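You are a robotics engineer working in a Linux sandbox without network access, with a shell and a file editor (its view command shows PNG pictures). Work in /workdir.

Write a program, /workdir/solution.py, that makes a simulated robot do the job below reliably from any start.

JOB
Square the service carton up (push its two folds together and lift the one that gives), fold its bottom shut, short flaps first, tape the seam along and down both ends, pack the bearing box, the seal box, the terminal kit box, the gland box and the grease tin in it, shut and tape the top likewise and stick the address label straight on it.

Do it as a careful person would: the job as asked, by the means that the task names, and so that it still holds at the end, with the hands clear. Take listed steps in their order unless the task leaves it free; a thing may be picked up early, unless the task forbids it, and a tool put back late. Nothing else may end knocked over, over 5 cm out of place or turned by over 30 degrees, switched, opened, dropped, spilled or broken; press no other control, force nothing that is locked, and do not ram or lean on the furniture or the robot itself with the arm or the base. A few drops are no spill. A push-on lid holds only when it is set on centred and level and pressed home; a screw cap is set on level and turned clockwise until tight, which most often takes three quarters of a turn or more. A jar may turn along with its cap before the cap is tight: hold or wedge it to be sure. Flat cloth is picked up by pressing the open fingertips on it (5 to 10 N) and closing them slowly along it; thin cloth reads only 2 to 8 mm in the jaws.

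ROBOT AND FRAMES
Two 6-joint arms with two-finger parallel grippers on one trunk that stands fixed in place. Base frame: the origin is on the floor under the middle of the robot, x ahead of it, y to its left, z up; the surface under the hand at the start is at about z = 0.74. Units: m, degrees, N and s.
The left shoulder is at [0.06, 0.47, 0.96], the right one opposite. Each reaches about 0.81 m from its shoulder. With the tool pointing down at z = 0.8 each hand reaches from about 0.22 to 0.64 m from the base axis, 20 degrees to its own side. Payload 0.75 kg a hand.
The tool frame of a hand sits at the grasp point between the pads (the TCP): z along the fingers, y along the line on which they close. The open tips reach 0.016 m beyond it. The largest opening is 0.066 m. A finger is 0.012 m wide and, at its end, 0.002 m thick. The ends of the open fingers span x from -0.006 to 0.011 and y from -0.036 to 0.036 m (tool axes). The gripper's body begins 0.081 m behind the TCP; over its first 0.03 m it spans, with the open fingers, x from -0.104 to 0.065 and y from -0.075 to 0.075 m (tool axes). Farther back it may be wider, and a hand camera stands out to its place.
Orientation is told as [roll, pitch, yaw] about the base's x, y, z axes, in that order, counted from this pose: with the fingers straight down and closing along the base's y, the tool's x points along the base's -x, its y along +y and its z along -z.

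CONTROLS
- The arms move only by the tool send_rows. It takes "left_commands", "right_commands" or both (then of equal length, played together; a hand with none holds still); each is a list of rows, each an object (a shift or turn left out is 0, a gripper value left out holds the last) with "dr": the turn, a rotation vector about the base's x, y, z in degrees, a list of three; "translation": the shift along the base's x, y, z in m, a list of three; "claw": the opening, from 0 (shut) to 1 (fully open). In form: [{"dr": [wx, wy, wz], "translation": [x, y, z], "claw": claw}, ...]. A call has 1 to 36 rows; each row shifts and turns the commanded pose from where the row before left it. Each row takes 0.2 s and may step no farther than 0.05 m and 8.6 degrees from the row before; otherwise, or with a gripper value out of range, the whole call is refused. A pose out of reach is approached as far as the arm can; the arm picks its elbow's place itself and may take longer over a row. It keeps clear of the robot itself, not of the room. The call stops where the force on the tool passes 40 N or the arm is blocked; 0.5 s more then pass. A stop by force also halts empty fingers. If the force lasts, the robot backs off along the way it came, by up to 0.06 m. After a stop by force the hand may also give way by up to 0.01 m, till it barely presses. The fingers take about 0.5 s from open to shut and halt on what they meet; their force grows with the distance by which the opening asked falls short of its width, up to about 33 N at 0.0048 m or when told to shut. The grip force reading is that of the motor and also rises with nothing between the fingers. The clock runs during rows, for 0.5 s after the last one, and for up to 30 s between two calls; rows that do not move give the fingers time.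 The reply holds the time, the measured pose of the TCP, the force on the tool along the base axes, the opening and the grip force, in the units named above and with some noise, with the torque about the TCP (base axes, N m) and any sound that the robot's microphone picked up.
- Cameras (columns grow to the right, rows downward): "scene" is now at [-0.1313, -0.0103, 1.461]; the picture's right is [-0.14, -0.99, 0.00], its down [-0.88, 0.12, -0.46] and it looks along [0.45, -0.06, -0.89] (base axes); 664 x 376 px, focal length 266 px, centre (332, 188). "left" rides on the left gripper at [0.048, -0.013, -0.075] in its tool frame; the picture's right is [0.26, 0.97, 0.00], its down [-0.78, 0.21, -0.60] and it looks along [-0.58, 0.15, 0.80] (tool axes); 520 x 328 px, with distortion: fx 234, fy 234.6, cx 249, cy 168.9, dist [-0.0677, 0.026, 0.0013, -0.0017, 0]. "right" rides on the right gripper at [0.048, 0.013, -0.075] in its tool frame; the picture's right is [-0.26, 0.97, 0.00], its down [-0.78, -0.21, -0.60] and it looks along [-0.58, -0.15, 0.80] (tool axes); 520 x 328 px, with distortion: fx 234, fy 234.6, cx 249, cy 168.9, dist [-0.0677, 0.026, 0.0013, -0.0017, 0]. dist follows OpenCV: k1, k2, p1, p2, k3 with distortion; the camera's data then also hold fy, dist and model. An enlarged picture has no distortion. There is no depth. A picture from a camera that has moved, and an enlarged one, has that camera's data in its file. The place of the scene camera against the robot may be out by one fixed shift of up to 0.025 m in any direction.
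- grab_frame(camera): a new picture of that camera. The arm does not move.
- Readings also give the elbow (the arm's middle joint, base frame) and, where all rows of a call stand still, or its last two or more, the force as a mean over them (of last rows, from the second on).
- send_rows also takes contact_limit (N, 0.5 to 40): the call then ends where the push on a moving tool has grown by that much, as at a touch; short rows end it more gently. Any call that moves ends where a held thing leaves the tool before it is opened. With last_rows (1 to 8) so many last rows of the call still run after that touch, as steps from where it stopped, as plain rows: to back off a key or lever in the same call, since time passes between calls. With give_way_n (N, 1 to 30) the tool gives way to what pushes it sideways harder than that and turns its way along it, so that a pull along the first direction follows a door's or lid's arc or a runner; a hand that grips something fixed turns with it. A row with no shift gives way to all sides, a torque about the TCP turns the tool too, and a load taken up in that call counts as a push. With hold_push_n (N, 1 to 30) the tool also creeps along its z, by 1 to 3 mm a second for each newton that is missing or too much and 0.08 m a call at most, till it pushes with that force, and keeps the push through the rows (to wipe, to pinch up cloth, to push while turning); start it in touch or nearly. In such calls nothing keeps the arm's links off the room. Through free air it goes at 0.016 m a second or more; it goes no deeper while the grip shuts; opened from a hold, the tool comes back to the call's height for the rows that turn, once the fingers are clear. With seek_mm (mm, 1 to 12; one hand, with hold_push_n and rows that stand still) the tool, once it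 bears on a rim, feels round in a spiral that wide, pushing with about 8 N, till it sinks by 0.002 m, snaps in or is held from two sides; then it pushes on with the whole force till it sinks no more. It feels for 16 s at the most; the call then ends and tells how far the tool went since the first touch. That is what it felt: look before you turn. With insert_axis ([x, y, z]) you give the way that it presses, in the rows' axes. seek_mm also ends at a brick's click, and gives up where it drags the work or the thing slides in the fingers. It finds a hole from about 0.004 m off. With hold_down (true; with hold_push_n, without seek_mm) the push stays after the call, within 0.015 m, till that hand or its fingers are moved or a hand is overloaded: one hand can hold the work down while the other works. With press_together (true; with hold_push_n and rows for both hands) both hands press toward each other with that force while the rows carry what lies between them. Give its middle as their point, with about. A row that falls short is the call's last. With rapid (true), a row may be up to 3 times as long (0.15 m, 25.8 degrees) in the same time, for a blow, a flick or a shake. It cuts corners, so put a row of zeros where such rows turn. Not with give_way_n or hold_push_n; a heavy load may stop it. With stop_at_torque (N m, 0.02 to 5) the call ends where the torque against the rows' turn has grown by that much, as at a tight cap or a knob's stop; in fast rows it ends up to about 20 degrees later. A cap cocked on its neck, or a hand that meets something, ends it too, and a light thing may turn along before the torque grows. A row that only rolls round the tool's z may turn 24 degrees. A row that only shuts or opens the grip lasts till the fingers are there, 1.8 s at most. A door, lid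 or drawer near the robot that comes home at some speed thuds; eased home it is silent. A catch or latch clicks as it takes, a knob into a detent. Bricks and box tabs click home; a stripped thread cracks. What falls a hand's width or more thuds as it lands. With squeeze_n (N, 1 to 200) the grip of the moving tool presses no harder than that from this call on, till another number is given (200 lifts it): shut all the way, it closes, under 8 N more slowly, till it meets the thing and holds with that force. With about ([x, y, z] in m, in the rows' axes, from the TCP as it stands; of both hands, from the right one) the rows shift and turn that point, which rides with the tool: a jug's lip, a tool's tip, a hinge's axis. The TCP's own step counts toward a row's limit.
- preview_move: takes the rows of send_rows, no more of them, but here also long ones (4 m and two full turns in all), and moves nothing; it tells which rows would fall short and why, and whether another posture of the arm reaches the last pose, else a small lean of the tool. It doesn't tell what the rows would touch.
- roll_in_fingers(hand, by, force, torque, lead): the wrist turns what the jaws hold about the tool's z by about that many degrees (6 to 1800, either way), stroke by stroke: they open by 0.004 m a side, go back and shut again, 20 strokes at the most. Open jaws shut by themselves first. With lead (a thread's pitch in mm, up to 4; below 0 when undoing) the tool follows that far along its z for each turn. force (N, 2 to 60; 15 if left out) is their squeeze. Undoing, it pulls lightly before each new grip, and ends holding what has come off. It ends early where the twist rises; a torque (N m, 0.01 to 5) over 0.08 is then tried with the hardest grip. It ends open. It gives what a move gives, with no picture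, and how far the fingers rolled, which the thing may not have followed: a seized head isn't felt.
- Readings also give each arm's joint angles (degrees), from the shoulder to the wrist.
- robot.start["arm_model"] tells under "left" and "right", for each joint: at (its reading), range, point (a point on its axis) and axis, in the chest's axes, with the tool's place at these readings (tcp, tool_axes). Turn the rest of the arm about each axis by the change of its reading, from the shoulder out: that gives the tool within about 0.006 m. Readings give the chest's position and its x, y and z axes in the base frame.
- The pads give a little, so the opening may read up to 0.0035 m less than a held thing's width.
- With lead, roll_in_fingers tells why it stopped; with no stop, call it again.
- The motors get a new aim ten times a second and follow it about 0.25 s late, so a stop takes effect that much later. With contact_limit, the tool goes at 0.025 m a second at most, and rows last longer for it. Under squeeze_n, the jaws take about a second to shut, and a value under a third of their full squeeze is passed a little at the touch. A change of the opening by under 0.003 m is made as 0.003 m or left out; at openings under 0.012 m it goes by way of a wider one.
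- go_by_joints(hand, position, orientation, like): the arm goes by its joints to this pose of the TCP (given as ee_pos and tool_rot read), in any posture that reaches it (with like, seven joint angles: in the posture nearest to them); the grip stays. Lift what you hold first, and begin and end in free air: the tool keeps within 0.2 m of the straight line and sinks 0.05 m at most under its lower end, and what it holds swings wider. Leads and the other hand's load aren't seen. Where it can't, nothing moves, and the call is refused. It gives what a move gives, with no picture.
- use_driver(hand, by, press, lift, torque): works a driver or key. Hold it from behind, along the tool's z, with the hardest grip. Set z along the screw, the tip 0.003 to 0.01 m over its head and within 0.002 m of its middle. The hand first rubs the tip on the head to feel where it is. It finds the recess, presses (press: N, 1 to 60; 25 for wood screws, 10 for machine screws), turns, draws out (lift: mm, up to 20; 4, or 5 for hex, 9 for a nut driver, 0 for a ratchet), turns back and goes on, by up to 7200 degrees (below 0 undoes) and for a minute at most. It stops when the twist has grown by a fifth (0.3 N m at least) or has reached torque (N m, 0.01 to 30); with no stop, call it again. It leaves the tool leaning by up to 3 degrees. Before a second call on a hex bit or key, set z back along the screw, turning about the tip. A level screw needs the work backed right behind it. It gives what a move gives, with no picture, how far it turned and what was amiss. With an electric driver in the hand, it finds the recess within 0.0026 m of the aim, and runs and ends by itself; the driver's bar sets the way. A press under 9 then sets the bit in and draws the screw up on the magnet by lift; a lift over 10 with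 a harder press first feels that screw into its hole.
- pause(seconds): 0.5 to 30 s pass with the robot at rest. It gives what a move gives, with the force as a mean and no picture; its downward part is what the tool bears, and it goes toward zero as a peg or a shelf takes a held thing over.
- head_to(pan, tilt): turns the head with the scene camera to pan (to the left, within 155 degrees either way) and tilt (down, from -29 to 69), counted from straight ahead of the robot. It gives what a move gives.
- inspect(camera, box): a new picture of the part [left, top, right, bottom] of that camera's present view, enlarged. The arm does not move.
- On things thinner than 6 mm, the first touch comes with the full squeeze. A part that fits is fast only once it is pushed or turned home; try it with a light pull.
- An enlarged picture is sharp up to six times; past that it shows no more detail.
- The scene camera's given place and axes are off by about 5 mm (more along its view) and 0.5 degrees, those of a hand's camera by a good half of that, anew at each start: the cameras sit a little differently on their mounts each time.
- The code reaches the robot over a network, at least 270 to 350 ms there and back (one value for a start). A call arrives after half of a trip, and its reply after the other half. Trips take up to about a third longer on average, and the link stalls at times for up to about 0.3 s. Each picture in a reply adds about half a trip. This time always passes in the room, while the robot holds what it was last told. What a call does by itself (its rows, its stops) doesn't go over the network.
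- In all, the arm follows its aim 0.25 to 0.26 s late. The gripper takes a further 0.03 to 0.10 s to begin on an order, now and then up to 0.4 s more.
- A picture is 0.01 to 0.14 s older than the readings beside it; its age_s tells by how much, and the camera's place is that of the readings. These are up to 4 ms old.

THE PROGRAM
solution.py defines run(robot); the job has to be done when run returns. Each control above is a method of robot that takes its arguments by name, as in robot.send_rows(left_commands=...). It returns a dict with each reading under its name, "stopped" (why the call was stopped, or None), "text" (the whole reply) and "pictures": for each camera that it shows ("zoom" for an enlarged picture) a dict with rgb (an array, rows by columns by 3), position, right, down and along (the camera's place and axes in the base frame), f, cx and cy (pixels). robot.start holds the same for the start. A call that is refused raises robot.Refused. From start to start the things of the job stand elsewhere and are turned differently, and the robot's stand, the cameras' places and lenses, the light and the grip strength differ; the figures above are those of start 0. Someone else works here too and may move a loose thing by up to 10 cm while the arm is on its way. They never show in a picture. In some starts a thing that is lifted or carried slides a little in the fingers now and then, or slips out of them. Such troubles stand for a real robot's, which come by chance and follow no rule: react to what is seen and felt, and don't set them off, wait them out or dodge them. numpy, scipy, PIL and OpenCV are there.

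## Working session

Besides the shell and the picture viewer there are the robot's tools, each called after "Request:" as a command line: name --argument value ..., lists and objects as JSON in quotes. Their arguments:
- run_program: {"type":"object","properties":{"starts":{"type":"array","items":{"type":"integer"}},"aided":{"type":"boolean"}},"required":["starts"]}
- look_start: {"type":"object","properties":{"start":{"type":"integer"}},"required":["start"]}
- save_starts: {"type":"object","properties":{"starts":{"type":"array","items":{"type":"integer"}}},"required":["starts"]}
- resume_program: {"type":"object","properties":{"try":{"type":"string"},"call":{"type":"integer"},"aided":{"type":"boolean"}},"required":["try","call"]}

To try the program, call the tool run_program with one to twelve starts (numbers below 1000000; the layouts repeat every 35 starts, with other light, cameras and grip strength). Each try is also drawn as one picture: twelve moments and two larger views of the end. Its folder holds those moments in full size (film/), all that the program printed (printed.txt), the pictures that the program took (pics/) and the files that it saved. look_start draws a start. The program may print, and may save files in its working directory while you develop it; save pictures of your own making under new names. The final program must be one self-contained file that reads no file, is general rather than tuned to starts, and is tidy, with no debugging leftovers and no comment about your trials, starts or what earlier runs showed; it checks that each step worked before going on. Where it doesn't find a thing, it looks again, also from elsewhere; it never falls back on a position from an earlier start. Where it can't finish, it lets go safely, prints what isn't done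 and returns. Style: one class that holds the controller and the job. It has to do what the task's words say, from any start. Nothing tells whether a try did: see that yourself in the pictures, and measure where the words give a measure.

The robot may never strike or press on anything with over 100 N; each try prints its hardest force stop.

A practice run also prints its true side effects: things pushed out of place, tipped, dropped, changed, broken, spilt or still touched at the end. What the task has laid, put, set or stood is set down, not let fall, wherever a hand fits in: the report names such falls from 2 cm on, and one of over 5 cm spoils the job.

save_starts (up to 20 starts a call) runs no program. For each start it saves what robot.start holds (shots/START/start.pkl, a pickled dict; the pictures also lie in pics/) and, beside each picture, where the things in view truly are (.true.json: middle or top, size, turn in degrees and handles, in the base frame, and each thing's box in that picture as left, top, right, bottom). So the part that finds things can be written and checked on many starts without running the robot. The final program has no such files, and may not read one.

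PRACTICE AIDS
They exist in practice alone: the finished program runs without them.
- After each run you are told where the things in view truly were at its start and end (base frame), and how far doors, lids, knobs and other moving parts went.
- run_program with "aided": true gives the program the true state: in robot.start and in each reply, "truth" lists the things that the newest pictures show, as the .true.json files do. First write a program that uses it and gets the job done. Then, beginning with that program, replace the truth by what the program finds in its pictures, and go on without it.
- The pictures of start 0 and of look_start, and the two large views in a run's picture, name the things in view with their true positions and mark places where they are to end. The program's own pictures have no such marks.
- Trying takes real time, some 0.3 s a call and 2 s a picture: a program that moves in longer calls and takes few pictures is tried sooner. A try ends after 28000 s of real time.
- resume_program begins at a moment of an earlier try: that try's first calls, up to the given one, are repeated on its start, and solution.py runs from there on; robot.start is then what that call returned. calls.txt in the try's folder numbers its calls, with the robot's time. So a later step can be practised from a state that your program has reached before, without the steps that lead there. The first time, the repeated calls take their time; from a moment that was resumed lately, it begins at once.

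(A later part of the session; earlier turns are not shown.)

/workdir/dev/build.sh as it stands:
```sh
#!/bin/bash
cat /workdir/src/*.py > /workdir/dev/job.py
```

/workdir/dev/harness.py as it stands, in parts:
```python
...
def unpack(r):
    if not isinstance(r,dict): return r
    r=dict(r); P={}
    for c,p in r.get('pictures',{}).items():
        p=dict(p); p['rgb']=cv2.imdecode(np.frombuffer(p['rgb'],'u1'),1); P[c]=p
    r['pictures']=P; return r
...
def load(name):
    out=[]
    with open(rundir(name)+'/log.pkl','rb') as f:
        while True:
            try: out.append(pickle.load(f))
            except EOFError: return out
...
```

```bash
cd /workdir; cat src/50_pack.py src/60_close.py
```

```text
    # ---- Turning over and packing ----

    def lay_on_end(self):
        """Pinches the carton between one fingertip of each hand, turns it straight and rolls it onto its far end."""
        def pinching(place, height, roll, gap=0., push=13.):
            turn = rz(place[2])
            return [at(spot(place, height) + turn @ Y * SIDE[hand] * (.089 + gap),
                       turn @ spin(Y * roll) @ aim(-90 * SIDE[hand], 52, -90 * SIDE[hand]),
                       turn @ Y * -SIDE[hand] * push * (gap == 0), vec(0, -SIDE[hand] * OPENING / 2, .016)) for hand in HANDS]

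        def both(*stages, **options):
            self.move(*map(list, zip(*(pinching(*stage) for stage in stages))), **options)

        def carry(end, first, last):
            start, middle = self.carton, .1235      # standing or lying, the height of its centre of mass
            top = middle + .01 + (last - first) * .0006
            self.travel(*pinching(start, .23, first, .03), claw=1)
            both((start, middle, first, .02), speed=.1)
            self.settle(*HANDS)
            both((start, middle, first, 0, 0), (start, middle, first), rows=4, speed=.04)
            both((start, top, first), (end, top, first), speed=.06, turning=20)
            self.note('lifted')  #dev
            both(*((end, top, roll) for roll in np.linspace(first, last, 10)), turning=20)
            both((end, middle + .012, last), speed=.06)
            both((end, middle - .003, last), speed=.02)
            self.note('down')  #dev
            both((end, middle, last, 0, 0), (end, middle + .005, last, .02), (end, .23, last * .5, .03), rows=3, speed=.1)
            self.carton = end

        def cost(y):
            poses = [pose for x, roll in zip(xs, (-48, 42)) for pose in pinching(vec(x, y, 0), .12, roll, .02)]
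            return self.crowding(swept(poses, OPENING), .015) + abs(y - SITE[1]) / 5

        self.find_standing(90, 90, 3)
        xs = self.site[0], max(.41, self.edge + .13)
        y = min(np.arange(-.08, .011, .01), key=cost)
        carry(vec(xs[0], y, 0), 0, 0)
        carry(vec(xs[1], y, 0), -48, 42)
        self.carton = self.carton + (-.028, 0, -90)
        self.find_carton(lambda _: lying_carton(ON_ITS_END), [], [])

    def stand_on_bottom(self):
        self.tip_up(ON_ITS_END, vec(max(self.site[0] - .01, self.edge + .09), self.site[1], -90), 68, .025, 30)
        self.carton, self.rim = self.carton * (1, 1, 0), RIM_ON_BOTTOM
        self.find_standing(0, -10, 8)

    def by_flap(self, hand, angle=0., radius=.059, press=0.):
        """The waypoint from which a hand grips the long top flap on its side."""
        rotation = spin(X * SIDE[hand] * angle) @ aim(0, 20 * (hand == LEFT))
        return shifted(self.on_flap(Y * SIDE[hand], angle, rotation, radius, 0, aside=X * -.02 * SIDE[hand]), force=-Z * press)

    def take_long_flaps(self):
        angles = {LEFT: self.flaps[3], RIGHT: self.flaps[2]}
        self.travel(*(shifted(self.by_flap(hand, angles[hand], .12), Z * abs(angles[hand]) * .001) for hand in HANDS), claw=.6)
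        self.move(*(self.by_flap(hand, angles[hand], .12) for hand in HANDS))
        self.settle(*HANDS)
        self.move(*(self.by_flap(hand, angles[hand]) for hand in HANDS), speed=.06)
        self.settle(*HANDS)
        self.grip(0, *HANDS)
        self.note('gripped', self.opening(LEFT), self.opening(RIGHT))  #dev
        self.move(*([self.by_flap(hand, angles[hand] * share) for share in (2 / 3, 1 / 3, 0)] for hand in HANDS), turning=20)

    def slide_to(self, place):
        start = self.carton
        stages = []
        for share in np.linspace(0, 1, 9)[1:]:
            self.carton = start + (place - start) * share
            stages.append([self.by_flap(hand) for hand in HANDS])
        self.move(*map(list, zip(*stages)), speed=.04, turning=15)
        self.note('slid')  #dev

    def bend_front_flap(self, angles, seconds):
        self.move(self.by_flap(LEFT, press=4), [self.by_flap(RIGHT, angle) for angle in angles], turning=20)
        self.call('pause', seconds=seconds)
        self.note('bent')  #dev

    def leave_long_flaps(self, front=0, hands=HANDS):
        angles = {LEFT: 0, RIGHT: front}
        self.move(**{hand: self.by_flap(hand, angles[hand]) for hand in hands}, turning=20)
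        self.grip(.6, *hands)
        self.move(**{hand: self.by_flap(hand, angles[hand], .12) for hand in hands}, speed=.1)
        self.shift(**{hand: Z * abs(angles[hand]) * .001 for hand in hands})

    def open_front_flap(self):
        """Slides the carton to where the left hand reaches all of it, and bends the front flap out of that hand's way.

        The right hand keeps its hold on that flap, to steady the carton.
        """
        for hand in HANDS:
            self.survey(hand, [])
        outline, x = block(np.linspace(-.124, .124, 9), np.linspace(-.13, .089, 8), [0]), max(.35, self.edge + .075)
        place = self.free_places(vec(x, -.01, 25), outline, .025, self.obstacles.values(),
                                 x + np.arange(0, .03, .01), np.arange(-.06, .07, .01))[0]
        self.log('packing site', place)  #dev
        self.take_long_flaps()
        self.slide_to(place)
        self.bend_front_flap(np.arange(0, -76, -15), 10)
        self.bend_front_flap([AJAR], 1)
        self.leave_long_flaps(hands=[LEFT])
        self.settle(RIGHT)

    def above(self, hand, waypoint):
        """Over a waypoint, high enough to clear the carton, and as much nearer to the shoulder as that takes."""
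        raised = shifted(waypoint, Z * (.97 - lowest(waypoint)))
        inward = unit((shoulder(hand) - raised[0]) * (1, 1, 0))
        return next(pose for pose in (shifted(raised, inward * step / 100) for step in range(40)) if stretch(hand, pose) < .55)

    def in_the_way(self, item):
        return [obstacle for name, obstacle in self.obstacles.items() if name != item.name] + [self.bulk()]

    def grasp_pose(self, item, place, grasp, back=0.):
        heading = rz(place[2] + grasp.turn)
        return at(spot(place, item.size[2] - .013 - abs(grasp.roll) * .0002) + heading @ X * grasp.slide,
                  heading @ rz(grasp.skew) @ spin(X * grasp.roll) @ aim(0, grasp.lean), offset=TIP + Z * back)

    def best_grasp(self, hand, item, place, leans, askew=False):
        """The reachable grasp with most room for the hand, and that room."""
        obstacles, points = self.in_the_way(item), hand_points(item.size[0] + .01)
        turns = range(90, 450, 15 if item is TIN else 90 if item is BEARINGS else 180)
        options = [(-1, 0, None)]
        for grasp in map(Grasp._make, product(turns, leans, *[(-20, 0, 20) if askew else [0]] * 2, (-.012, 0, .012) if askew else [0])):
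            poses = [self.grasp_pose(item, place, grasp, back) for back in (0, .045)]
            way = poses + [self.above(hand, poses[1])]
            if all(self.reachable(hand, pose) for pose in way) and np.ptp([self.joints(hand, pose) for pose in way], 0).max() < 80:
                cloud = np.concatenate([pose[0] + points @ pose[1].T for pose in poses])
                room = min(clearance(cloud, obstacles), cloud[:, 2].min() - BENCH, .01)
                strain = (abs(grasp.lean - leans[0]) / 2 + abs(grasp.skew) + 2 * abs(grasp.roll) + abs(grasp.slide) * 1000
                          + abs(self.joints(hand, poses[0])[5]) / 30)
                options.append((room - strain / 10000, room, grasp))
        return max(options)[1:]

    def pick_up(self, hand, item, grasp):
        place, width = self.places[item.name], item.size[0]
        hover = self.grasp_pose(item, place, grasp, .045)
        self.travel(**{hand: self.above(hand, hover)}, claw=1)
        self.move(**{hand: hover}, rest=3)
        place, match = self.locate_print(self.look(hand), item, place)
        self.log('over', item.name, grasp, place, match, self.thing(item.name))  #dev
        if match < .7:
            raise Trouble(f'the {item.name} is not where it was')
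        self.working_point[hand] = TIP
        self.move(**{hand: self.grasp_pose(item, place, grasp, .024)}, speed=.06,
                  claw=1 if grasp.skew or grasp.roll else min(1, (width + .012) / OPENING))
        self.settle(hand)
        self.move(**{hand: self.grasp_pose(item, place, grasp)}, speed=.04)
        self.settle(hand, rounds=1)
        self.grip(0, hand)
        self.note('gripped', self.opening(hand), at=spot(place), radius=.1)  #dev
        if abs(self.opening(hand) - width + .001) > .005:
            raise Trouble(f'the {item.name} is not in the fingers')
        point, rotation = self.grasp_pose(item, place, grasp._replace(skew=0))[:2]
        self.in_hand = (spot(place, item.size[2]) - point) @ rotation, rotation.T @ rz(place[2])
        self.load[hand] = 1, ZERO
        self.shift(**{hand: Z * .05}, speed=.06)
        self.move(**{hand: self.above(hand, self.goal[hand])})

    def measure_held(self, hand, item):
        """Sees how the item sits in the fingers."""
        view, (point, rotation), (origin, axes) = self.look(hand), self.pose(hand), self.in_hand

        def held(values):
            return values[:3] + spin(values[3:]) @ origin, spin(values[3:]) @ axes

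        values, match = fit_print(view, item, lambda values: (point + rotation @ held(values)[0], rotation @ held(values)[1]),
                                  vec(.004, .002, .003, 4, 6, 3))
        self.log('held', values, match, self.opening(hand), self.thing(item.name))  #dev
        if match > .7:
            self.in_hand = held(values)
        elif self.opening(hand) < item.size[0] - .01:
            raise Trouble(f'the {item.name} has slipped out of the fingers')

    def set_down(self, hand, item, route):
        """Lowers the item along the route until it is borne, and lets go of it."""
        self.move(**{hand: route}, speed=.08)
        self.settle(hand)
        self.shift(**{hand: -Z * .012}, speed=.04)
        self.settle(hand, rounds=1, along=(X, Y))
        self.load[hand] = 0, ZERO
        self.feel(hand, step=.003, lag=.003)
        self.grip(min(1, (item.size[0] + .01) / OPENING), hand)
        self.note('set', at=self.goal[hand][0], radius=.12)  #dev

    def put_aside(self, hand, item):
        """Moves an item to a place where it is out of the way and easy to take."""
        room, grasp = self.best_grasp(hand, item, self.places[item.name], (20, 10, 0, 30, 40, 50), True)
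        if grasp is None:
            raise Trouble(f'the {item.name} is out of reach')
        reserved = [(self.site, vec(2, 2, 1) * SWEEP, SWEEP)]
        if self.lies_flat():
            reserved.append((moved(self.carton, .085, self.push_line), vec(.52, .02, .1)))
        if GUN.name in self.obstacles:
            reserved.append((moved(self.obstacles[GUN.name][0], -.045, -.09), vec(.2, .2, .1)))
        wanted = vec(.42, .28, 0) if hand == LEFT else vec(self.edge + .07, -.33, 0)
        places = self.free_places(wanted, drum(0, 0, np.hypot(*item.size[:2]) / 2, [0]), .04, self.in_the_way(item) + reserved,
                                  np.arange(self.edge + .055, .53, .02), np.arange(.12, .6, .02) * SIDE[hand])
        for place, turn in product(places[:120], (-90, -120, -60, -150)):
            place[2] = bearing(spot(place) - shoulder(hand)) + turn
            room_there, release = self.best_grasp(hand, item, place, [grasp.lean])
            if release and room_there > min(room, .01) - .005 and self.best_grasp(hand, item, place, (15, 20, 25))[0] > .005:
                break
        else:
            raise Trouble(f'there is no place for the {item.name}')
        self.log('aside', item.name, self.places[item.name], place, grasp, release)  #dev
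        self.pick_up(hand, item, grasp)
        rotation = self.grasp_pose(item, place, release._replace(roll=grasp.roll / 2))[1]
        over = at(spot(place, item.size[2] + .025), rotation, offset=self.in_hand[0])
        self.travel(**{hand: self.above(hand, over)})
        self.set_down(hand, item, [over])
        self.move(**{hand: [shifted(self.goal[hand], Z * .04), self.above(hand, over)]})

    def fetch(self, hand, item, lean):
        """Picks an item up with the fingers leaning as they have to in the carton."""
        for _ in range(6):
            self.survey(hand, [item])
            room, grasp = self.best_grasp(hand, item, self.places[item.name], lean + vec(0, -5, 5, -10, 10))
            self.log('room', room, grasp)  #dev
            try:
                if room < .003:
                    self.put_aside(hand, item)
                    continue
                self.find_standing(0, (AJAR, 0), 8, [LEFT] if hand == LEFT else HANDS)
                return self.pick_up(hand, item, grasp)
            except Trouble as trouble:
                self.log('TROUBLE in fetch', trouble)  #dev
                self.withdraw(hand)
        raise Trouble(f'the {item.name} cannot be picked up')

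    def pack(self, hand, item, u, w, heading, lean):
        """Puts an item on the carton's floor, with the fingers set so that the hand fits in, and gives the way out."""
        def over(height, more_lean=0.):
            return self.on_carton(vec(u, w, FLOOR + item.size[2] + height), aim(heading, lean + more_lean), offset=self.in_hand[0])

        self.fetch(hand, item, lean)
        top = self.above(hand, over(.1, 8))
        self.travel(**{hand: top}, rest=3)
        self.measure_held(hand, item)
        self.set_down(hand, item, [over(.15, 5), over(.1), over(.022)])
        self.packed.append(item.name)
        del self.obstacles[item.name]
        return [over(.1), over(.15, 5), top]

    def pack_bearings(self):
        """They go to the back, to leave room in front, and the hand can only push them there."""
        def tips(w, height, lean):
            return self.on_carton(vec(.042, w, height), aim(-90, lean))

        self.pack(LEFT, BEARINGS, .042, -.022, -90, 16)
        self.shift(left=Z * .028, speed=.06)
        self.move(tips(-.066, .058, 25), claw=0, speed=.06)
        self.settle(LEFT)
        self.move([tips(-.066, .027, 25), tips(-.03, .027, 16), tips(-.002, .027, 7)], speed=.03)
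        self.note('pushed', self.thing(BEARINGS.name), radius=.12)  #dev
        self.move([tips(-.035, .04, 17), tips(-.04, .15, 22), self.above(LEFT, tips(-.04, .15, 28))], speed=.08)

    def pack_seals(self):
        """They are low enough for the short flap to pass over them, so the back of a finger pushes them to the end."""
        def tips(u, height, push=0.):
            return self.on_carton(vec(u, -.042, height), aim(-90, 20), -X * push)

        way_out = self.pack(LEFT, SEALS, -.028, -.036, -90, 21)
        self.shift(left=Z * .026, speed=.06)
        self.move(tips(.036, .046), claw=1, speed=.06)
        self.settle(LEFT)
        self.move([tips(.036, .02), tips(-.03, .022, 1), tips(-.037, .022, 2)], speed=.03)
        self.note('pushed', self.thing(SEALS.name), radius=.12)  #dev
        self.move([tips(-.02, .04)] + way_out, speed=.08)

    def pack_terminals(self):
        self.move(self.pack(LEFT, TERMINALS, -.02, -.04, -90, 21), speed=.08)

    def pack_glands(self):
        self.move(self.pack(LEFT, GLANDS, .042, -.044, -90, 22), speed=.08)

    def pack_tin(self):
        self.leave_long_flaps(AJAR, [RIGHT])
        self.move(right=self.pack(RIGHT, TIN, -.021, .04, 110, 36), speed=.08)

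    # ---- Closing and labelling ----

    def close_front_flap(self):
        """Turns the carton to where both hands reach its short flaps, and bends the front flap upright again."""
        self.find_standing(0, (AJAR, 0), 8)
        self.take_long_flaps()
        self.slide_to(vec(max(.355, self.edge + .065), self.site[1] + .01, -60))
        self.bend_front_flap((10, 20), 2)
        self.leave_long_flaps()
        self.find_standing(0, 0, 6)

    def fold_short_top_flaps(self):
        self.fold_short_flaps(146)
        self.find_standing(90, 0, 5)

    def turn_back(self):
        self.take_long_flaps()
        self.slide_to(self.site)
        self.leave_long_flaps()
        self.find_standing(90, 0, 5)
```

```bash
cd /workdir; cat src/70_label.py src/90_run.py; cat dev/wrap.py dev/go.py
```

```text
    def by_label(self, point, yaw, lean, skew):
        """The left hand's waypoint that has the label's near end between its fingertips, the label pointing along `yaw`."""
        rotation = aim(yaw, lean, -90)
        return at(point, spin(rotation[:, 1] * skew) @ rotation)

    def label_grasp(self, place):
        """The lean and skew that have room at the feeder and can also lay the label on the carton."""
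        options = [(-1, None)]
        for lean, skew in product((70, 60, 80, 50), range(-45, 46, 15)):
            way = [self.by_label(spot(moved(place, y=y), FEEDER[2] + up), place[2] + 90, lean, skew)
                   for y, up in ((-.075, 0), (-PINCH, 0), (-.09, .08), (-.015, .12))]
            way += [self.by_label(spot(moved(self.carton, -PINCH, LABEL_W), up), self.carton[2], laying, skew)
                    for up, laying in ((.2, 70), (.11, 50))]
            if all(self.reachable(LEFT, pose) for pose in way):
                cloud = swept(way[:2], .035)
                room = min(clearance(cloud, self.in_the_way(LABEL)), cloud[:, 2].min() - BENCH, .015)
                options.append((room - (abs(lean - 68) + abs(skew)) / 10000, (lean, skew)))
        self.log('label grasp', *max(options))  #dev
        if max(options)[0] < -.005:
            raise Trouble('there is no room to take the label')
        return max(options)[1]

    def take_label(self):
        """Pinches the end that overhangs the feeder, and peels the label off."""
        def pinch(y, up=0.):
            return self.by_label(spot(moved(place, y=y), FEEDER[2] + .001 + up), place[2] + 90, lean, self.label_skew)

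        self.find_standing(90, 90, 3)
        self.survey(LEFT, [LABEL])
        place = self.places[LABEL.name]
        self.travel(facing(LEFT, spot(place + (vec(.2, .4, 0) - place) * .3, .25), spot(place, FEEDER[2])), rest=3)
        place, match = self.locate_print(self.look(LEFT), LABEL, place)
        self.log('label', place, match, self.thing(LABEL.name))  #dev
        if match < .75:
            raise Trouble('the label is not where it was')
        self.flip_wrist(LEFT)
        lean, self.label_skew = self.label_grasp(place)
        self.working_point[LEFT] = TIP
        self.travel(pinch(-.09, .08), claw=.5)
        self.move(pinch(-.075))
        self.settle(LEFT)
        self.move(pinch(-PINCH), speed=.04)
        self.settle(LEFT)
        self.grip(0, LEFT)
        self.note('pinched', self.thing(LABEL.name), at=spot(place, .08), radius=.1)  #dev
        self.move([pinch(.027 - PINCH, .063), pinch(.027 - PINCH, .12)], speed=.03)
        self.note('peeled', self.thing(LABEL.name), at=spot(place, .15), radius=.12)  #dev

    def stick_label(self):
        """The left hand lays it down from its far end, and the right one presses it on all over."""
        def holding(u, up, lean):
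            return self.by_label(spot(moved(self.carton, u - PINCH, w), self.rim + .002 + up), self.carton[2] + turn,
                                 lean, self.label_skew)

        def pressing(u, across, up=0.):
            return self.on_carton(vec(u, LABEL_W + across, self.rim + .002 + up), aim(90, 20, 90), -Z * 5 * (up == 0))

        def dab(*us):
            self.move(right=[pressing(u, across * (-1) ** i, up) for i, u in enumerate(us)
                             for across in (-.028, -.01, .01, .028) for up in (.012, 0, 0, .012)], speed=.04, rows=2)

        w, turn = LABEL_W, 0
        middle = spot(moved(self.carton, 0, w), self.rim + .06)
        self.travel(holding(.014, .085, 70), facing(RIGHT, middle + rz(self.carton[2]) @ vec(.03, -.13, .14), middle), rest=3)
        self.settle(LEFT)
        view, (point, rotation) = self.look(RIGHT), self.pose(LEFT)

        def hanging(values):
            axes = rz(self.carton[2]) @ spin(Y * (40 + values[3])) @ spin(vec(values[4], 0, 0)) @ rz(values[5] - 90)
            return point + rotation @ TIP + values[:3] + axes @ Y * PINCH, axes

        values, match = fit_print(view, LABEL, hanging, vec(.004, .004, .004, 8, 4, 4))
        self.log('hanging', values, match, self.thing(LABEL.name), hanging(values)[0])  #dev
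        if match < .45:
            raise Trouble('the label is not in the fingers')
        if abs(values[5]) > 4:
            turn, w = -values[5], w - values[:3] @ rz(self.carton[2]) @ Y - PINCH * np.radians(-values[5])
        self.move([holding(.014, .05, 70), holding(.004, .025, 60), holding(0, .009, 50)], speed=.025)
        self.note('laid', self.thing(LABEL.name), radius=.12)  #dev
        self.travel(right=pressing(.047, 0, .04), claw=0)
        self.move(right=pressing(.047, 0, .012))
        self.settle(RIGHT)
        dab(.047, .028)
        self.move(right=[pressing(.028, 0, .012), pressing(.028, 0)], speed=.04, rows=2)
        self.note('rubbed', self.thing(LABEL.name), radius=.12)  #dev
        self.grip(.2, LEFT)
        self.move([holding(-.03, .011, 50), holding(-.06, .03, 50)], speed=.02)
        self.note('left', self.thing(LABEL.name), radius=.12)  #dev
        self.move(holding(-.06, .1, 50))
        self.flip_wrist(LEFT)
        self.move(right=pressing(.028, 0, .012), speed=.04)
        dab(.01, -.01, -.028, -.047)
        self.shift(right=Z * .06)
        self.find_standing(90, 90, 3)
        place, match = self.locate_print(self.look(RIGHT), LABEL._replace(size=LABEL.size * (1, 1, 0) + Z * (self.rim + .002)),
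                                         moved(self.carton, 0, LABEL_W) - Z * 90)
        self.note('stuck', place, match, self.thing(LABEL.name), radius=.12)  #dev

    # ---- The job ----

    def withdraw(self, hand):
        """Opens a hand, after putting back the gun if it has it, and brings it up to its lookout."""
        self.trim[hand], self.working_point[hand] = np.zeros(6), ZERO
        if self.load[hand][0] > 3 and self.opening(hand) > .01:
            self.move(right=self.above(hand, self.goal[hand]))
            self.put_gun_back()
        self.load[hand] = 0, ZERO
        self.goal[hand] = shifted(self.pose(hand))
        self.grip(min(1, self.opening(hand) / OPENING + .2), hand)
        self.shift(**{hand: -self.goal[hand][1] @ Z * .03}, speed=.06)
        if lowest(self.goal[hand]) < .97:
            self.move(**{hand: self.above(hand, self.goal[hand])}, speed=.1)
        if self.bend[hand] < 0:
            self.flip_wrist(hand)
        self.park(hand)

    def recover(self):
        for hand in HANDS:
            self.withdraw(hand)
        if self.carton is not None:
            self.find_again()

    def steps(self):
        """What is to be done, and the actions for it, which are begun anew if one of them does not work."""
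        taping = self.hold_flaps, self.take_gun, self.tape_seam, self.put_gun_back
        return [('find the carton', self.calibrate),
                ('square the carton up', self.make_room, self.square_up),
                ('stand it bottom up', self.make_room, self.stand_up),
                ('fold the short bottom flaps', self.fold_short_bottom_flaps),
                ('turn it lengthwise', self.turn_lengthwise),
                ('fold the long bottom flaps', self.fold_long_flaps),
                ('tape the bottom', *taping),
                ('lay the carton on its end', self.lay_on_end),
                ('stand it on its bottom', self.stand_on_bottom),
                ('open it', self.open_front_flap),
                ('pack the bearing box', self.pack_bearings),
                ('pack the seal box', self.pack_seals),
                ('pack the terminal kit box', self.pack_terminals),
                ('pack the gland box', self.pack_glands),
                ('pack the grease tin', self.pack_tin),
                ('bend the front flap up again', self.close_front_flap),
                ('fold the short top flaps', self.fold_short_top_flaps),
                ('turn the carton back', self.turn_back),
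                ('fold the long top flaps', self.fold_long_flaps),
                ('tape the top', *taping),
                ('stick the label on', self.take_label, self.stick_label)]


import sys; sys.path.insert(0,'/workdir/dev')
import harness, pickle, os, time, traceback
np.set_printoptions(precision=3,suppress=True,linewidth=250)
def fmt(a):
    if isinstance(a,dict): return ' '.join(f'{k}:{fmt(v)}' for k,v in a.items())
    if isinstance(a,(np.ndarray,list,tuple)): return '['+' '.join(fmt(x) for x in np.ravel(a))+']'
    if isinstance(a,(float,np.floating)): return f'{a*1e3:.0f}m' if 0<abs(a)<1.3 and a!=1 else f'{a:.1f}'.replace('.0','')
    return str(a)
class Dev(Packer):
    out=None; tries=2; truth={}; pictures=True; folder='.'
    def log(s,*a):
        if Dev.out and s.robot.n>=s.robot._quiet: print(f'[{s.robot.n}]',*map(fmt,a),file=Dev.out,flush=True)
    def call(s,control,**kw):
        r=Packer.call(s,control,**kw)
        for t in r.get('truth') or []: Dev.truth[t['name'].replace('service carton','c').strip()]=t
        if r.get('heard'): s.log('heard',r['heard'])
        if r['stopped'] or 'out of reach' in r['text']: s.log('STOP',r['stopped'],[l for l in r['text'].split('\n') if 'reach' in l or 'clear' in l][:2])
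        return r
    def state(s):
        o=[]; T=Dev.truth
        if 'c' in T:
            c=T['c']; up=c['tilt']>45 and 'c inside' in T
            o.append(fmt(vec(*(T['c inside']['top'] if up else c['centre']),(T['c inside'] if up else c)['yaw'],c['tilt'])))
        return ' '.join(o+sorted(''.join(w[0] for w in n.split()[1:3])+f"={t['now']:.0f}" for n,t in T.items() if n.startswith('c ') and 'now' in t and n not in('c back wall','c left wall') and abs(t['now'])>1))
    def note(s,*a,picture=True,at=None,radius=.22):
        if picture and Dev.pictures: s.zoom(spot(s.carton,.1) if at is None else at,radius)
        s.log(*a,'| lag',*[' '.join('%.0f'%x for x in s.lag(h)*1e3)+';' for h in HANDS],*(['|',s.state()] if picture else []))
    def seen(s,name,match,place):
        t=s.thing(name)
        if match and (match<.83 or t is None or np.linalg.norm(place[:2]-t[:2])>.008): s.log('  seen',name,match,place,t)
    def thing(s,name):
        t=Dev.truth.get(name) or Dev.truth.get('red '+name); return t and vec(*t['centre'],t['yaw'],t['tilt'])
    def drawn(s,name,views,shape,*a):
        s.log(name,*a,'|',s.state() if name=='carton' else s.thing(name))
        if not Dev.out or s.robot.n<s.robot._quiet: return
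        ims=[]
        for v in views:
            im=np.nan_to_num(v['rgb'])[:,:,::-1].astype('u1').copy(); px=project(v,np.concatenate(shape))
            for rim in silhouette(px,shape,im.shape[:2])[1]: cv2.polylines(im,[(px[rim]*16).astype('i4')],True,(255,0,255),1,cv2.LINE_AA,4)
            ims.append(cv2.resize(im,(int(im.shape[1]*328/im.shape[0]),328)))
        cv2.imwrite(f"{Dev.folder}/fit_{s.robot.n:04d}_{name.split()[0]}.png",np.hstack(ims))
def drive(robot,replay=None,first=0,upto=0,last=99,quiet=None):
    "first: step to begin with, from the checkpoint of the try 'replay'; calls up to 'upto' are replayed"
    R=harness.Rec(robot,replay,upto); R._quiet=upto if quiet is None else quiet; s=Dev(R)
    if replay:
        d=harness.rundir(replay); ck=pickle.load(open(d+'/check.pkl','rb')); n,state,Dev.truth=pickle.loads(ck[first]); s.__dict__.update(state); R.n=n
        ck={k:v for k,v in ck.items() if k<=first}
        for e in R._log[1:n+1]: R._w(e)
    else: ck={}
    drive.R=R; drive.s=s; acts=[(g,a) for g,(name,*actions) in enumerate(s.steps()) for a in actions]+[(99,None)]
    s.bend={h:int(s.bend[h]) for h in HANDS}; i=first; tries={}
    while True:
        g,act=acts[i]
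        if i not in ck or i==first: ck[i]=pickle.dumps((R.n,{k:v for k,v in s.__dict__.items() if k!='robot'},Dev.truth))
        if robot: pickle.dump(ck,open('check.pkl','wb'))
        if i>last or not act: break
        s.log('STEP',i,act.__name__,'t',s.reading['t'])
        try:
            if tries.get(g) and acts[i-1][0]!=g: s.recover()
            act(); i+=1
        except Trouble as e:
            s.log('TROUBLE',e,[f.lineno for f in traceback.extract_tb(e.__traceback__)][1:5]); print('TROUBLE',i,act.__name__,e)
            if robot: s.snap('scene')
            tries[g]=tries.get(g,0)+1; i=[a[0] for a in acts].index(g)
            if tries[g]>=Dev.tries: return
    s.log('END t',s.reading['t']); print('END',i)
def rollernote(s,*a,picture=True):
    "roller in carton axes: by the program, by the truth"
    turn=rz(s.carton[2]); p,R=s.pose(RIGHT); o,A=s.gun_in_hand; G=R@A; mine=(p+R@(o+A@ROLLER)-spot(s.carton,s.rim))@turn
    keep=s.reading['right_moment']
    if picture: s.zoom(p+R@(o+A@vec(-.08,.02,.029)),.14)
    s.reading['right_moment']=keep
    t=Dev.truth.get('red tape gun'); g=turn.T@G; out=['mine',mine,'p%.0f'%np.degrees(np.arctan2(-g[2,0],g[0,0]))]
    if picture and t:
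        C=vec(t['centre']); d=vec(t['handles'][0])-C; c=Dev.truth.get('c inside') or {'top':s.carton,'yaw':s.carton[2]}; e=d@turn; pitch=np.degrees(np.arctan2(e[2],-e[0]))+10.3
        gy=np.cross(G[:,2],-unit(d)); gy=unit(gy*.984-unit(d)*.178); r=(C-1.51*d-.0767*gy-vec(*c['top'][:2],BENCH+s.rim))@rz(s.carton[2]+wrap(c['yaw']-s.carton[2],180))
        out+=['true',r,'p%.0f'%pitch,vec(*c['top'][:2],c['yaw'])]
    s.log(*a,*out,'lag',s.lag(RIGHT)@turn,'F%.0f'%np.linalg.norm(s.reading['right_ft_force']),'op%.1f'%(s.opening(RIGHT)*1e3))
Dev.roller=rollernote
"""go.py [try first_step [max_call]] [-l last_step] [-x extra.py]: writes solution.py; with a try, finds the call to resume from."""
import sys,os,subprocess
sys.path.insert(0,'/workdir/dev'); import harness
a=sys.argv[1:]; opt=lambda k,d:(a.pop(a.index(k)+1),a.remove(k))[0] if k in a else d
last=int(opt('-l',99)); extra=opt('-x',None); show=opt('-s',None)
subprocess.run('/workdir/dev/build.sh'); src=open('/workdir/dev/job.py').read()+open('/workdir/dev/wrap.py').read()+(open(extra).read() if extra else '')
rep=None; first=upto=0
if a:
    rep=os.path.basename(harness.rundir(a[0])); first=int(a[1]); g={'__name__':'x'}; exec(compile(src,'solution','exec'),g)
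    if show: g['Dev'].out=sys.stdout; g['Dev'].folder='/workdir/dev/fits'; os.makedirs('/workdir/dev/fits',exist_ok=True)
    try: g['drive'](None,rep,first,int(a[2]) if len(a)>2 else 10**9,last,quiet=int(show or 0)); upto=g['drive'].R.n
    except harness.Mismatch as m: upto=m.args[0]; print(m.args)
    except AttributeError as e:
        if 'NoneType' not in str(e): raise
        upto=int(a[2])
    print('resume',rep,upto)
else: compile(src,'solution','exec')
if not show: open('/workdir/solution.py','w').write(src+f"\n\ndef run(robot):\n    Dev.out=open('dbg.txt','w'); drive(robot,{rep!r},{first},{upto},{last})\n")
```

```bash
cd /workdir; ls runs | tail -8; cat dev/show.py | head -40; cat runs/095_start3/dbg.txt | cut -c1-220 | head -40; nproc
```

```text
094_start4
094_start5
094_start7
095_start0
095_start2
095_start3
095_start5
095_start7
"show.py try from to [out]: the logged calls, and a montage of their pictures"
import sys; sys.path.insert(0,'/workdir/dev')
import harness,numpy as np,cv2
L=harness.load(sys.argv[1]); ims=[]; r=lambda v,n=3:np.round(v,n).tolist(); quiet='-q' in sys.argv; cols=int(sys.argv[4]) if len(sys.argv)>4 and sys.argv[4].isdigit() else 3
for i in range(int(sys.argv[2]),min(int(sys.argv[3])+1,len(L))):
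    name,kw,rep=L[i]
    if isinstance(rep,str): print(i,name,rep); continue
    for c,p in harness.unpack(rep)['pictures'].items():
        if name in('inspect','grab_frame'): im=cv2.resize(p['rgb'][:,:,::-1],(520,300)); cv2.putText(im,f'{i}',(4,16),0,.55,(0,0,255),2); ims.append(im)
    if name=='send_rows' and not quiet: print(i,*[f"{h[0]} {len(kw[h+'_commands'])} p{r(rep[h+'_ee_pos'])} F{r(rep[h+'_ft_force'],0)} q{r(rep[h+'_joint angles'],0)}" for h in('left','right') if h+'_commands' in kw],rep['stopped'] and rep['stopped'][:40])
if ims:
    ims=ims[-12:]
    while len(ims)%cols: ims.append(ims[0]*0)
    cv2.imwrite('/workdir/dev/v.png',np.vstack([np.hstack(ims[i:i+cols]) for i in range(0,len(ims),cols)]))
[0] STEP 0 calibrate t 0
[4] flat [420m -52m -78] 453m
[45] calibrated [382m -45m -77.9] 218m [630m 910m 900m 850m 800m 890m 840m 840m 890m 930m 930m 860m 790m 890m 740m 940m 800m 870m 750m] left:[-177m -354m 5m 1.4 -420m -1.3 2m 1m -1m -289m 149m -3m 0m 1m -2m -22m 114m 0m]
[45] STEP 1 make_room t 122
[51] tape gun [596m -508m -15.2] 731m 977m | [477m -420m 769m -15 0]
[51] drag [382m -45m -77.9] [352m -20m -90]
[63] carton [353m -23m -89.8] [694m 969m 1] | [354m -22m 742m -90 0]
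[69] tape gun [597m -507m -15.2] 724m 977m | [477m -420m 769m -15 0]
[69] plan -18m 57m terminal kit box:11m address label:19m tape gun:9m
[69] site [360m -40m -25] []
[69] STEP 2 square_up t 187.7
[72] carton [354m -23m -89.9] 743m | [354m -22m 742m -90 0] rw=2
[89] bench [-130m -21m 1m] [301m -21m -0m]
[106] pushed [-136m -18m 1m] [276m -18m 7m] 410m | lag -6 1 -0; 1 0 -1;
[111] angle 30 -11m [1m -0m 1m] | lag -6 0 -0; 0 1 -1; | [357m -11m 742m -91 0] rw=30
[115] STOP stopped in row 5 (left hand): the force on the tool passed its limit at 40 N (the readings are from after the stop); the commanded pose is now the measured one []
[115] TROUBLE a move was cut short (stopped in row 5 (left hand): the force on the tool passed its limit at 40 N (the readings are from after the stop); the commanded pose is now the measured one) [1047 502 527]
[116] STEP 1 make_room t 256.5
[128] carton [355m -58m -86.6] [177m 344m 390m] | [348m -60m 742m -91 0] rb=1 rw=16
[132] carton [345m 49m -84] [138m 255m 292m] | [348m -60m 742m -91 0] rb=1 rw=16
[133] TROUBLE the carton is not seen as it should be [1744 855 852]
2
```

```bash
cd /workdir; grep -n "STEP 15" -A48 runs/095_start5/dbg.txt | cut -c1-200 | grep -v "carton \[" | head -40; cat dev/dry.py | head -80
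```

```text
132:[492] STEP 15 pack_bearings t 933.2
133-[494] room 10m [270 21 0 0 0]
135-[500] over bearing box [270 21 0 0 0] [372m 199m 49.1] 898m [372m 199m 757m 49 0]
136-[507] gripped 51m | lag -1 1 1; 1 2 -1; | [377m -11m 749m -156 90] bb=90 bt=-8 fb=90 ft=-42 lb=90 rb=90 rw=88
137-[511] held [0m 0m -0m 249m -637m 67m] 886m 51m [401m 1m 967m 25 3]
138-[523] set | lag -1 0 -3; -0 4 -2; | [379m -13m 749m -156 91] bb=90 bt=-8 fb=90 ft=-42 lb=90 rb=90 rw=88
139-[529] pushed [392m 36m 764m 25 1] | lag 1 0 0; 1 3 -2; | [378m -13m 749m -156 91] bb=89 bt=-8 fb=90 ft=-42 lb=90 rb=90 rw=88
140-[530] STEP 16 pack_seals t 1006.5
141-[532] room 10m [90 11 0 0 0]
143-[538] over seal box [90 11 0 0 0] [429m 295m 165.9] 929m [429m 295m 752m 166 0]
144-[543] gripped 43m | lag -0 1 1; 1 3 -3; | [378m -13m 749m -156 91] bb=89 bt=-8 fb=90 ft=-42 lb=90 rb=90 rw=88
145-[547] held [-0m 0m 0m 586m -352m -99m] 915m 43m [361m -64m 977m -155 18]
146-[559] set | lag 1 -2 1; 0 3 -3; | [378m -13m 749m -156 91] bb=89 bt=-8 fb=90 ft=-43 lb=90 rb=90 rw=88
147-[564] pushed [309m -93m 761m -146 1] | lag -8 -3 -0; 1 3 -3; | [378m -13m 749m -156 91] bb=89 bt=-8 fb=89 ft=-43 lb=90 rb=90 rw=88
148-[565] STEP 17 pack_terminals t 1073.8
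149-[567] room 8m [270 11 0 0 0]
151-[573] over terminal kit box [270 11 0 0 0] [554m 199m 338.3] 854m [554m 199m 758m -22 0]
152-[580] gripped 49m | lag -1 5 -8; 1 3 -3; | [377m -13m 749m -155 91] bb=89 bt=-8 fb=89 ft=-43 lb=90 rb=90 rw=88
153-[584] held [6m -0m 7m 1221m 1267m -497m] 791m 49m [363m -55m 958m 24 18]
154-[593] set | lag 0 -1 1; -5 9 -3; | [383m -19m 749m -155 91] bb=89 bt=-8 fb=89 ft=-43 lb=90 rb=90 rw=88
155-[594] STEP 18 pack_glands t 1128
156-[596] room 10m [270 22 0 0 0]
158-[602] over gland box [270 22 0 0 0] [598m 342m 83.9] 859m [598m 343m 756m 84 0]
159-[609] gripped 46m | lag -1 -1 -0; -4 8 -4; | [382m -18m 749m -155 91] bb=89 bt=-8 fb=89 ft=-42 lb=90 rb=90 rw=88
160-[613] held [-1m 0m 6m 250m 2.4 -201m] 862m 46m [419m -32m 968m 25 6]
161-[626] set | lag -5 -4 0; -4 10 -2; | [382m -19m 749m -155 90] bb=89 bt=-8 fb=89 ft=-40 lb=90 lt=-1 rb=90 rw=88
162-[627] STEP 19 pack_tin t 1187.1
163-[633]   seen grease tin 958m [437m -390m 82.4] [445m -384m 758m -98 0]
164-[635] tape gun [659m -457m 20.8] 614m 981m | [519m -454m 769m 21 0]
165-[635] room 10m [225 36 0 0 0]
167-[642] over grease tin [225 36 0 0 0] [445m -385m 81.9] 939m [445m -384m 758m -98 0]
168-[649] gripped 50m | lag 4 -1 -0; -2 -1 0; | [380m -25m 749m -155 91] bb=89 bt=-8 fb=89 ft=-42 lb=90 lt=-1 rb=90 rw=88
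169-[653] held [-2m -1m 4m 1.4 1098m 895m] 889m 50m [333m -8m 964m 90 8]
170-[661] set | lag 5 -2 -1; 1 2 -1; | [380m -25m 749m -155 91] bb=89 bt=-8 fb=89 ft=-42 lb=90 lt=-1 rb=90 rw=88
171-[662] STEP 20 close_front_flap t 1252.9
173-[675] gripped 3m 2m | lag -0 -0 1; -0 -1 1; | [380m -25m 749m -155 90] bb=89 bt=-8 fb=89 ft=-42 lb=90 lt=-1 rb=90 rw=88
174-[678] slid | lag 1 -1 1; -1 3 0; | [366m -26m 749m 121 90] bb=89 fb=89 lb=90 lt=-1 rb=90 rw=88
175-[681] bent | lag -0 -2 3; -1 2 -2; | [365m -26m 749m 121 91] bb=89 fb=89 ft=18 lb=90 rb=90 rw=88
177-[689] STEP 21 fold_short_top_flaps t 1305.1
178-[706] short 90 | lag 2 -2 1; -5 6 3; | [366m -25m 749m 119 91] bb=89 bt=-7 fb=89 lb=90 lt=96 rb=90 rt=93 rw=88
"""dry.py [-s n_synthetic] [-c] [starts]: kinematic dry run of all steps; reach, joint margins and (with -c) clearances."""
import sys,glob,json,subprocess,pickle,traceback; sys.path.insert(0,'/workdir/dev'); subprocess.run('/workdir/dev/build.sh')
from job import *
import job,synth
np.set_printoptions(precision=3,suppress=True,linewidth=250)
job.fit_print=lambda *a:(np.zeros(6),1)
GUNPTS=np.concatenate(GUN.outline+[drum(0,0,.012,(.003,.055))]); HP={k:hand_points(k*.066/5) for k in range(6)}
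def poster(pts,place):
    l=(pts-spot(place))@rz(place[2]); b=np.abs(l[:,:2])-(.21,.0965); return np.maximum(np.linalg.norm(np.maximum(b,0),axis=1)+np.minimum(b.max(1),0),(l[:,2]-.135-1.43*l[:,1])/1.745).min()
class Dry(Packer):
    def __init__(s,L,n=0):
        class R: start={h+k:v for h in HANDS for k,v in(('_ee_pos',[.3,.3*SIDE[h],1.05]),('_tool_rot',[0,0,0]))}
        Packer.__init__(s,R); s.L=dict(L); s.n=n; s.stat={}; s.near={}; s.step=''; s.jaws=dict.fromkeys(HANDS,1); s.said=[]; s.item=None; s.check=True
    def log(s,*a,**k):
        if a[0]=='aside': s.said.append(f'{s.step}: aside {a[1]} {a[2][:2]}->{a[3][:2]}')
        if a[0]=='drag': s.said.append(f'drag {a[1]} by {a[2]-a[1]}')
        if a[0]=='plan': s.plan='line %.3f slide %.2f '%a[1:3]+' '.join(f'{k[:7]}:{v*1e3:.0f}' for k,v in a[3].items())
        if a[0]=='label grasp' and a[1]<.003 or a[0].startswith('TROUBLE'): s.said.append(str(a))
    def note(s,*a,**k): pass
    drawn=roller=seen=measure_gun=measure_held=settle=thing=look=snap=zoom_box=note
    def roller_push(s,w): return 2
    def find(s,thing): return s.L[thing.name]
    def reach_over(s,hand,thing,wp): p=s.L[thing.name]; s.travel(**{hand:wp(p)}); return p
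    def call(s,*a,**k): return {}
    def pose(s,h): return s.goal[h][:2]
    def opening(s,h): return s.item.size[0] if s.item else .004
    def lead(s,h,w,way):
        q=s.joints(h,w); m=np.minimum(q-JOINT_LOW,JOINT_HIGH-q); m[4]=min(m[4],abs(q[4])); r=s.stat.setdefault((s.step,h),[0,999,0]); r[0]=max(r[0],stretch(h,w))
        if np.isnan(q).any() or m.min()<0: raise Trouble(f'{h} out of reach {w[0]} {stretch(h,w):.3f} {q.round()}')
        if m.min()<r[1]: r[1:3]=m.min(),(m.argmin()+1)*np.sign(q[m.argmin()]-60)
        return w[:2]
    def side_views(s,hand): s.park(hand); yield None
    def search_print(s,v,item,*a): return s.L[item.name],1
    def search(s,*a): return s.L['nominal']+(.05,.48,0),1
    def locate(s,shape,guess,*a,**k): return guess,1
    def locate_print(s,v,it,p): s.item=it; return p,1
    def feel(s,*hands,**k):
        if s.step=='square_up': s.shift(-Z*.01,-Z*.01)
    def set_down(s,hand,item,route):
        Packer.set_down(s,hand,item,route); p,R=s.goal[hand][:2]; o,A=s.in_hand; s.L[item.name]=vec(*(p+R@o)[:2],bearing((R@A)[:,0]))
    def send(s,ticks,claws,options):
        for h in ticks[-1]:
            if claws.get(h) is not None: s.jaws[h]=claws[h]
            if s.check:
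                ws=[t[h][0] for t in ticks[::2]+ticks[-1:]]; P=HP[round(s.jaws[h]*5)]; gun=h==RIGHT and s.load[h][0]>1.5
                if gun: P=np.r_[P,s.gun_in_hand[0]+GUNPTS@s.gun_in_hand[1].T]
                pts=np.concatenate([w[0]+P@w[1].T for w in ws]); pts=pts[pts[:,2]<1.02]
                if len(pts):
                    c={k:clearance(pts,[o]) for k,o in synth.obstacles(s.L).items() if k not in s.packed+['poster'] and not(s.item and k==s.item.name and ('pack' in s.step or 'room' in s.step)) and not(k[:3]=='gun' and ('gun' in s.step or s.step[:4]=='tape')) and not(k=='feeder' and 'take_label' in s.step)}
                    c['poster']=poster(pts,s.L['poster'])
                    for k,v in c.items(): s.near[s.step,h,k]=min(s.near.get((s.step,h,k),9),v)
            s.goal[h],s.last_way[h],s.command[h]=ticks[-1][h]
    def find_carton(s,shape,guess,doubt,hands=HANDS): s.park(*hands); s.shape=shape(vec(guess)); return vec(guess)
    def calibrate(s):
        s.carton,s.edge=s.L['c'],max(.222,s.L['nominal'][0]-.195)
        for h in HANDS: s.goal[h]=s.lookout(h)
    def lag(s,h): return rz(s.carton[2])@X*-.007 if s.step.startswith('square') else ZERO
def one(a):
    n,L,check,first=a; s=Dry(L,n); s.check=check; s.plan=''
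    for i,act in enumerate(x for _,*acts in s.steps() for x in acts):
        s.step=act.__name__+'T'*(i>20 and act.__name__ in('fold_long_flaps','hold_flaps','take_gun','tape_seam','put_gun_back'))
        if first and i>first: break
        try: act()
        except Trouble as e: s.said.append(f'FAIL {s.step} {e} {[f.lineno for f in traceback.extract_tb(e.__traceback__)][1:3]}'); break
    return n,s.stat,s.near,s.said,f'site {s.site[:2]} '+s.plan
if __name__=='__main__':
    from multiprocessing import Pool
    a=sys.argv[1:]; opt=lambda k,d:(a.pop(a.index(k)+1),a.remove(k))[0] if k in a else d
    ns=int(opt('-s',0)); last=int(opt('-l',0)); check='-c' in a; quiet='-q' in a; only=[int(x) for x in a if x.isdigit()]
    Ls={100+i:synth.synthetic(i) for i in range(ns)} if ns else synth.real(); worst={}; near={}
    for n,stat,nr,said,plan in Pool(4).map(one,[(n,L,check,last) for n,L in Ls.items() if not only or n in only]):
        if not quiet or any('FAIL' in x or 'TROUBLE' in x for x in said): print(n,'' if quiet else plan,'|',' ; '.join(said)[:330])
        for k,r in stat.items(): w=worst.setdefault(k,[(0,),(999,)]); w[0]=max(w[0],(round(r[0],3),n)); w[1]=min(w[1],(round(r[1]),int(r[2]),n))
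        for k,v in nr.items():
            if v<.003: near.setdefault(k,[]).append((round(v*1e3),n))
    for k,w in worst.items():
        if w[0][0]>.555 or w[1][0]<7 or k[0][:4]=='tape': print(f'{k[0]:24}{k[1]:6}','stretch %.3f (%d)'%w[0],'margin %d q%d (%d)'%w[1])
    for k,v in near.items(): print('NEAR',*k,len(v),sorted(v)[:5])
```

```bash
cd /workdir; cat dev/synth.py; python dev/show.py 095_start5 573 581 2; cat > /tmp/a.py <<'E'
import sys; sys.path.insert(0,'/workdir/dev')
import harness,numpy as np
L=harness.load('095_start5')
for t in harness.unpack(L[580][2]).get('truth') or []: print(t['name'],t.get('centre'),t.get('size'),t.get('yaw'))
E
python /tmp/a.py
```

```text
"Layouts as name -> place; real ones from layouts.pkl, synthetic ones mixed from them."
import sys,pickle; sys.path.insert(0,'/workdir/dev')
from job import *
ITEMS=GOODS[LEFT]+[TIN]
def obstacles(L):
    o={i.name:(L[i.name],i.size,.0255*(i is TIN)) for i in ITEMS}
    o['feeder']=(moved(L['address label'],y=.026),FEEDER); g=L['tape gun']
    o['gun roll']=(moved(g,-.105,.06),vec(.11,.11,.058),.055); o['gun']=(moved(g,-.142,.02),vec(.31,.05,.055))
    o["poster"]=(L["poster"],vec(.42,.193,.135)); o['platform']=(ZERO,vec(.36,1.6,.093))
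    for k,d in(('roll l',(.05,.48,0)),('roll r',(.01,-.65,0))): o[k]=(L['nominal']+d,vec(.108,.108,.048),.054)
    return o
def real():
    out={}
    for n,T in sorted(pickle.load(open('/workdir/dev/layouts.pkl','rb')).items()):
        P=lambda k:vec(*T[k]['centre'][:2],T[k].get('yaw',0)); r=P('parcel tape roll')*(1,1,0); nom=r-(.05,.48,0) if r[1]>0 else r+(-.01,.65,0)
        L={i.name:P(i.name) for i in ITEMS+[LABEL]}; L.update({'nominal':nom,'c':P('c'),'tape gun':moved(P('red tape gun'),.142,-.051),'poster':P('leaflet') if 'leaflet' in T else nom+(.399,-.105,-90)}); out[n]=L
    return out
def ring(o):
    p,s=o[:2]; pts=drum(0,0,s[0]/2,[0]) if len(o)>2 and o[2] else block(np.linspace(-.5,.5,9)*s[0],np.linspace(-.5,.5,9)*s[1],[0]); return placed([pts],p)[0]
def synthetic(seed):
    r=np.random.default_rng(seed); U=r.uniform; nom=vec(r.choice([.39,.44,.49]),r.choice([-.065,-.015,.035,.085,.135]),0); J=lambda a:vec(U(-.06,.06),U(-.04,.04),U(-a,a))
    R=list(real().values())
    while True:
        L={'nominal':nom,'c':nom+(0,0,-90)+J(15),'tape gun':moved(nom+(.04,-.42,10)+J(25)*(.75,.9,1),.142,-.051),'address label':nom+(.14,.24,-90)+J(30)*(1,2.2,1),'poster':nom+(.36,-.1,-90)+J(17)*(1.1,2.5,1)}
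        for i in ITEMS: L[i.name]=vec(5,5,0)
        o=obstacles(L); o['c']=(moved(L['c'],.085),vec(.413,.274,.012)); names=['c','feeder','gun roll','gun','poster']
        ok=lambda k,others:clearance(ring(o[k]),[o[j] for j in others if j!=k and not(k[:3]==j[:3]=='gun')])>.004
        if L["c"][0]>.505 or not all(ok(k,names+['roll l','roll r']) for k in names): continue
        for i in ITEMS:
            for _ in range(200):
                L[i.name]=nom+(vec(U(-.145,-.01),U(-.39,-.32),0) if i is TIN else vec(U(-.16,.15 if r.random()<.35 else .03),U(.09,.41),U(0,360))); o[i.name]=(L[i.name],i.size,.0255*(i is TIN))
                if ok(i.name,names+['roll l']): break
            names.append(i.name)
        return L
574 l 3 p[0.553, 0.205, 0.802] F[-12.0, 6.0, 2.0] q[25.0, 52.0, 0.0, 57.0, 8.0, 71.0, -90.0] None
575 l 2 p[0.557, 0.207, 0.799] F[-13.0, 5.0, 3.0] q[25.0, 53.0, 0.0, 56.0, 8.0, 70.0, -90.0] None
576 l 2 p[0.559, 0.204, 0.802] F[-4.0, 1.0, -3.0] q[25.0, 53.0, 0.0, 55.0, 8.0, 71.0, -90.0] None
577 l 4 p[0.557, 0.196, 0.792] F[-10.0, 5.0, 20.0] q[26.0, 54.0, 0.0, 56.0, 9.0, 69.0, -90.0] None
578 l 2 p[0.556, 0.195, 0.791] F[-14.0, 6.0, 25.0] q[26.0, 54.0, 0.0, 56.0, 9.0, 69.0, -90.0] None
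579 l 5 p[0.556, 0.196, 0.784] F[-14.0, 5.0, 17.0] q[26.0, 54.0, 0.0, 56.0, 9.0, 68.0, -90.0] None
581 l 6 p[0.553, 0.206, 0.815] F[13.0, -6.0, -5.0] q[26.0, 52.0, 0.0, 55.0, 8.0, 74.0, -89.0] None
service carton [0.413, -0.091, 0.796] [0.24, 0.101, 0.004] -155.0
bearing box [0.391, 0.036, 0.765] [0.052, 0.052, 0.034] 25.0
service carton inside None [0.228, 0.158] -155.0
seal box [0.308, -0.092, 0.762] [0.045, 0.06, 0.024] -145.0
terminal kit box [0.557, 0.198, 0.758] [0.05, 0.078, 0.036] -22.0
gland box [0.598, 0.343, 0.756] [0.048, 0.07, 0.032] 84.0
grease tin [0.445, -0.384, 0.758] [0.051, 0.051, 0.037] -98.0
address label [0.664, 0.208, 0.815] [0.076, 0.114, 0.0] -82.0
service carton front top flap [0.424, -0.116, 0.879] None None
label feeder [0.69, 0.211, 0.777] [0.12, 0.118, 0.075] -82.0
service carton left top flap [0.484, 0.039, 0.884] None None
service carton left wall [0.484, 0.037, 0.794] None None
service carton front bottom flap [0.395, -0.053, 0.744] None None
service carton right top flap [0.262, -0.063, 0.884] None None
service carton left bottom flap [0.446, 0.017, 0.747] None None
service carton right wall [0.263, -0.064, 0.794] None None
```

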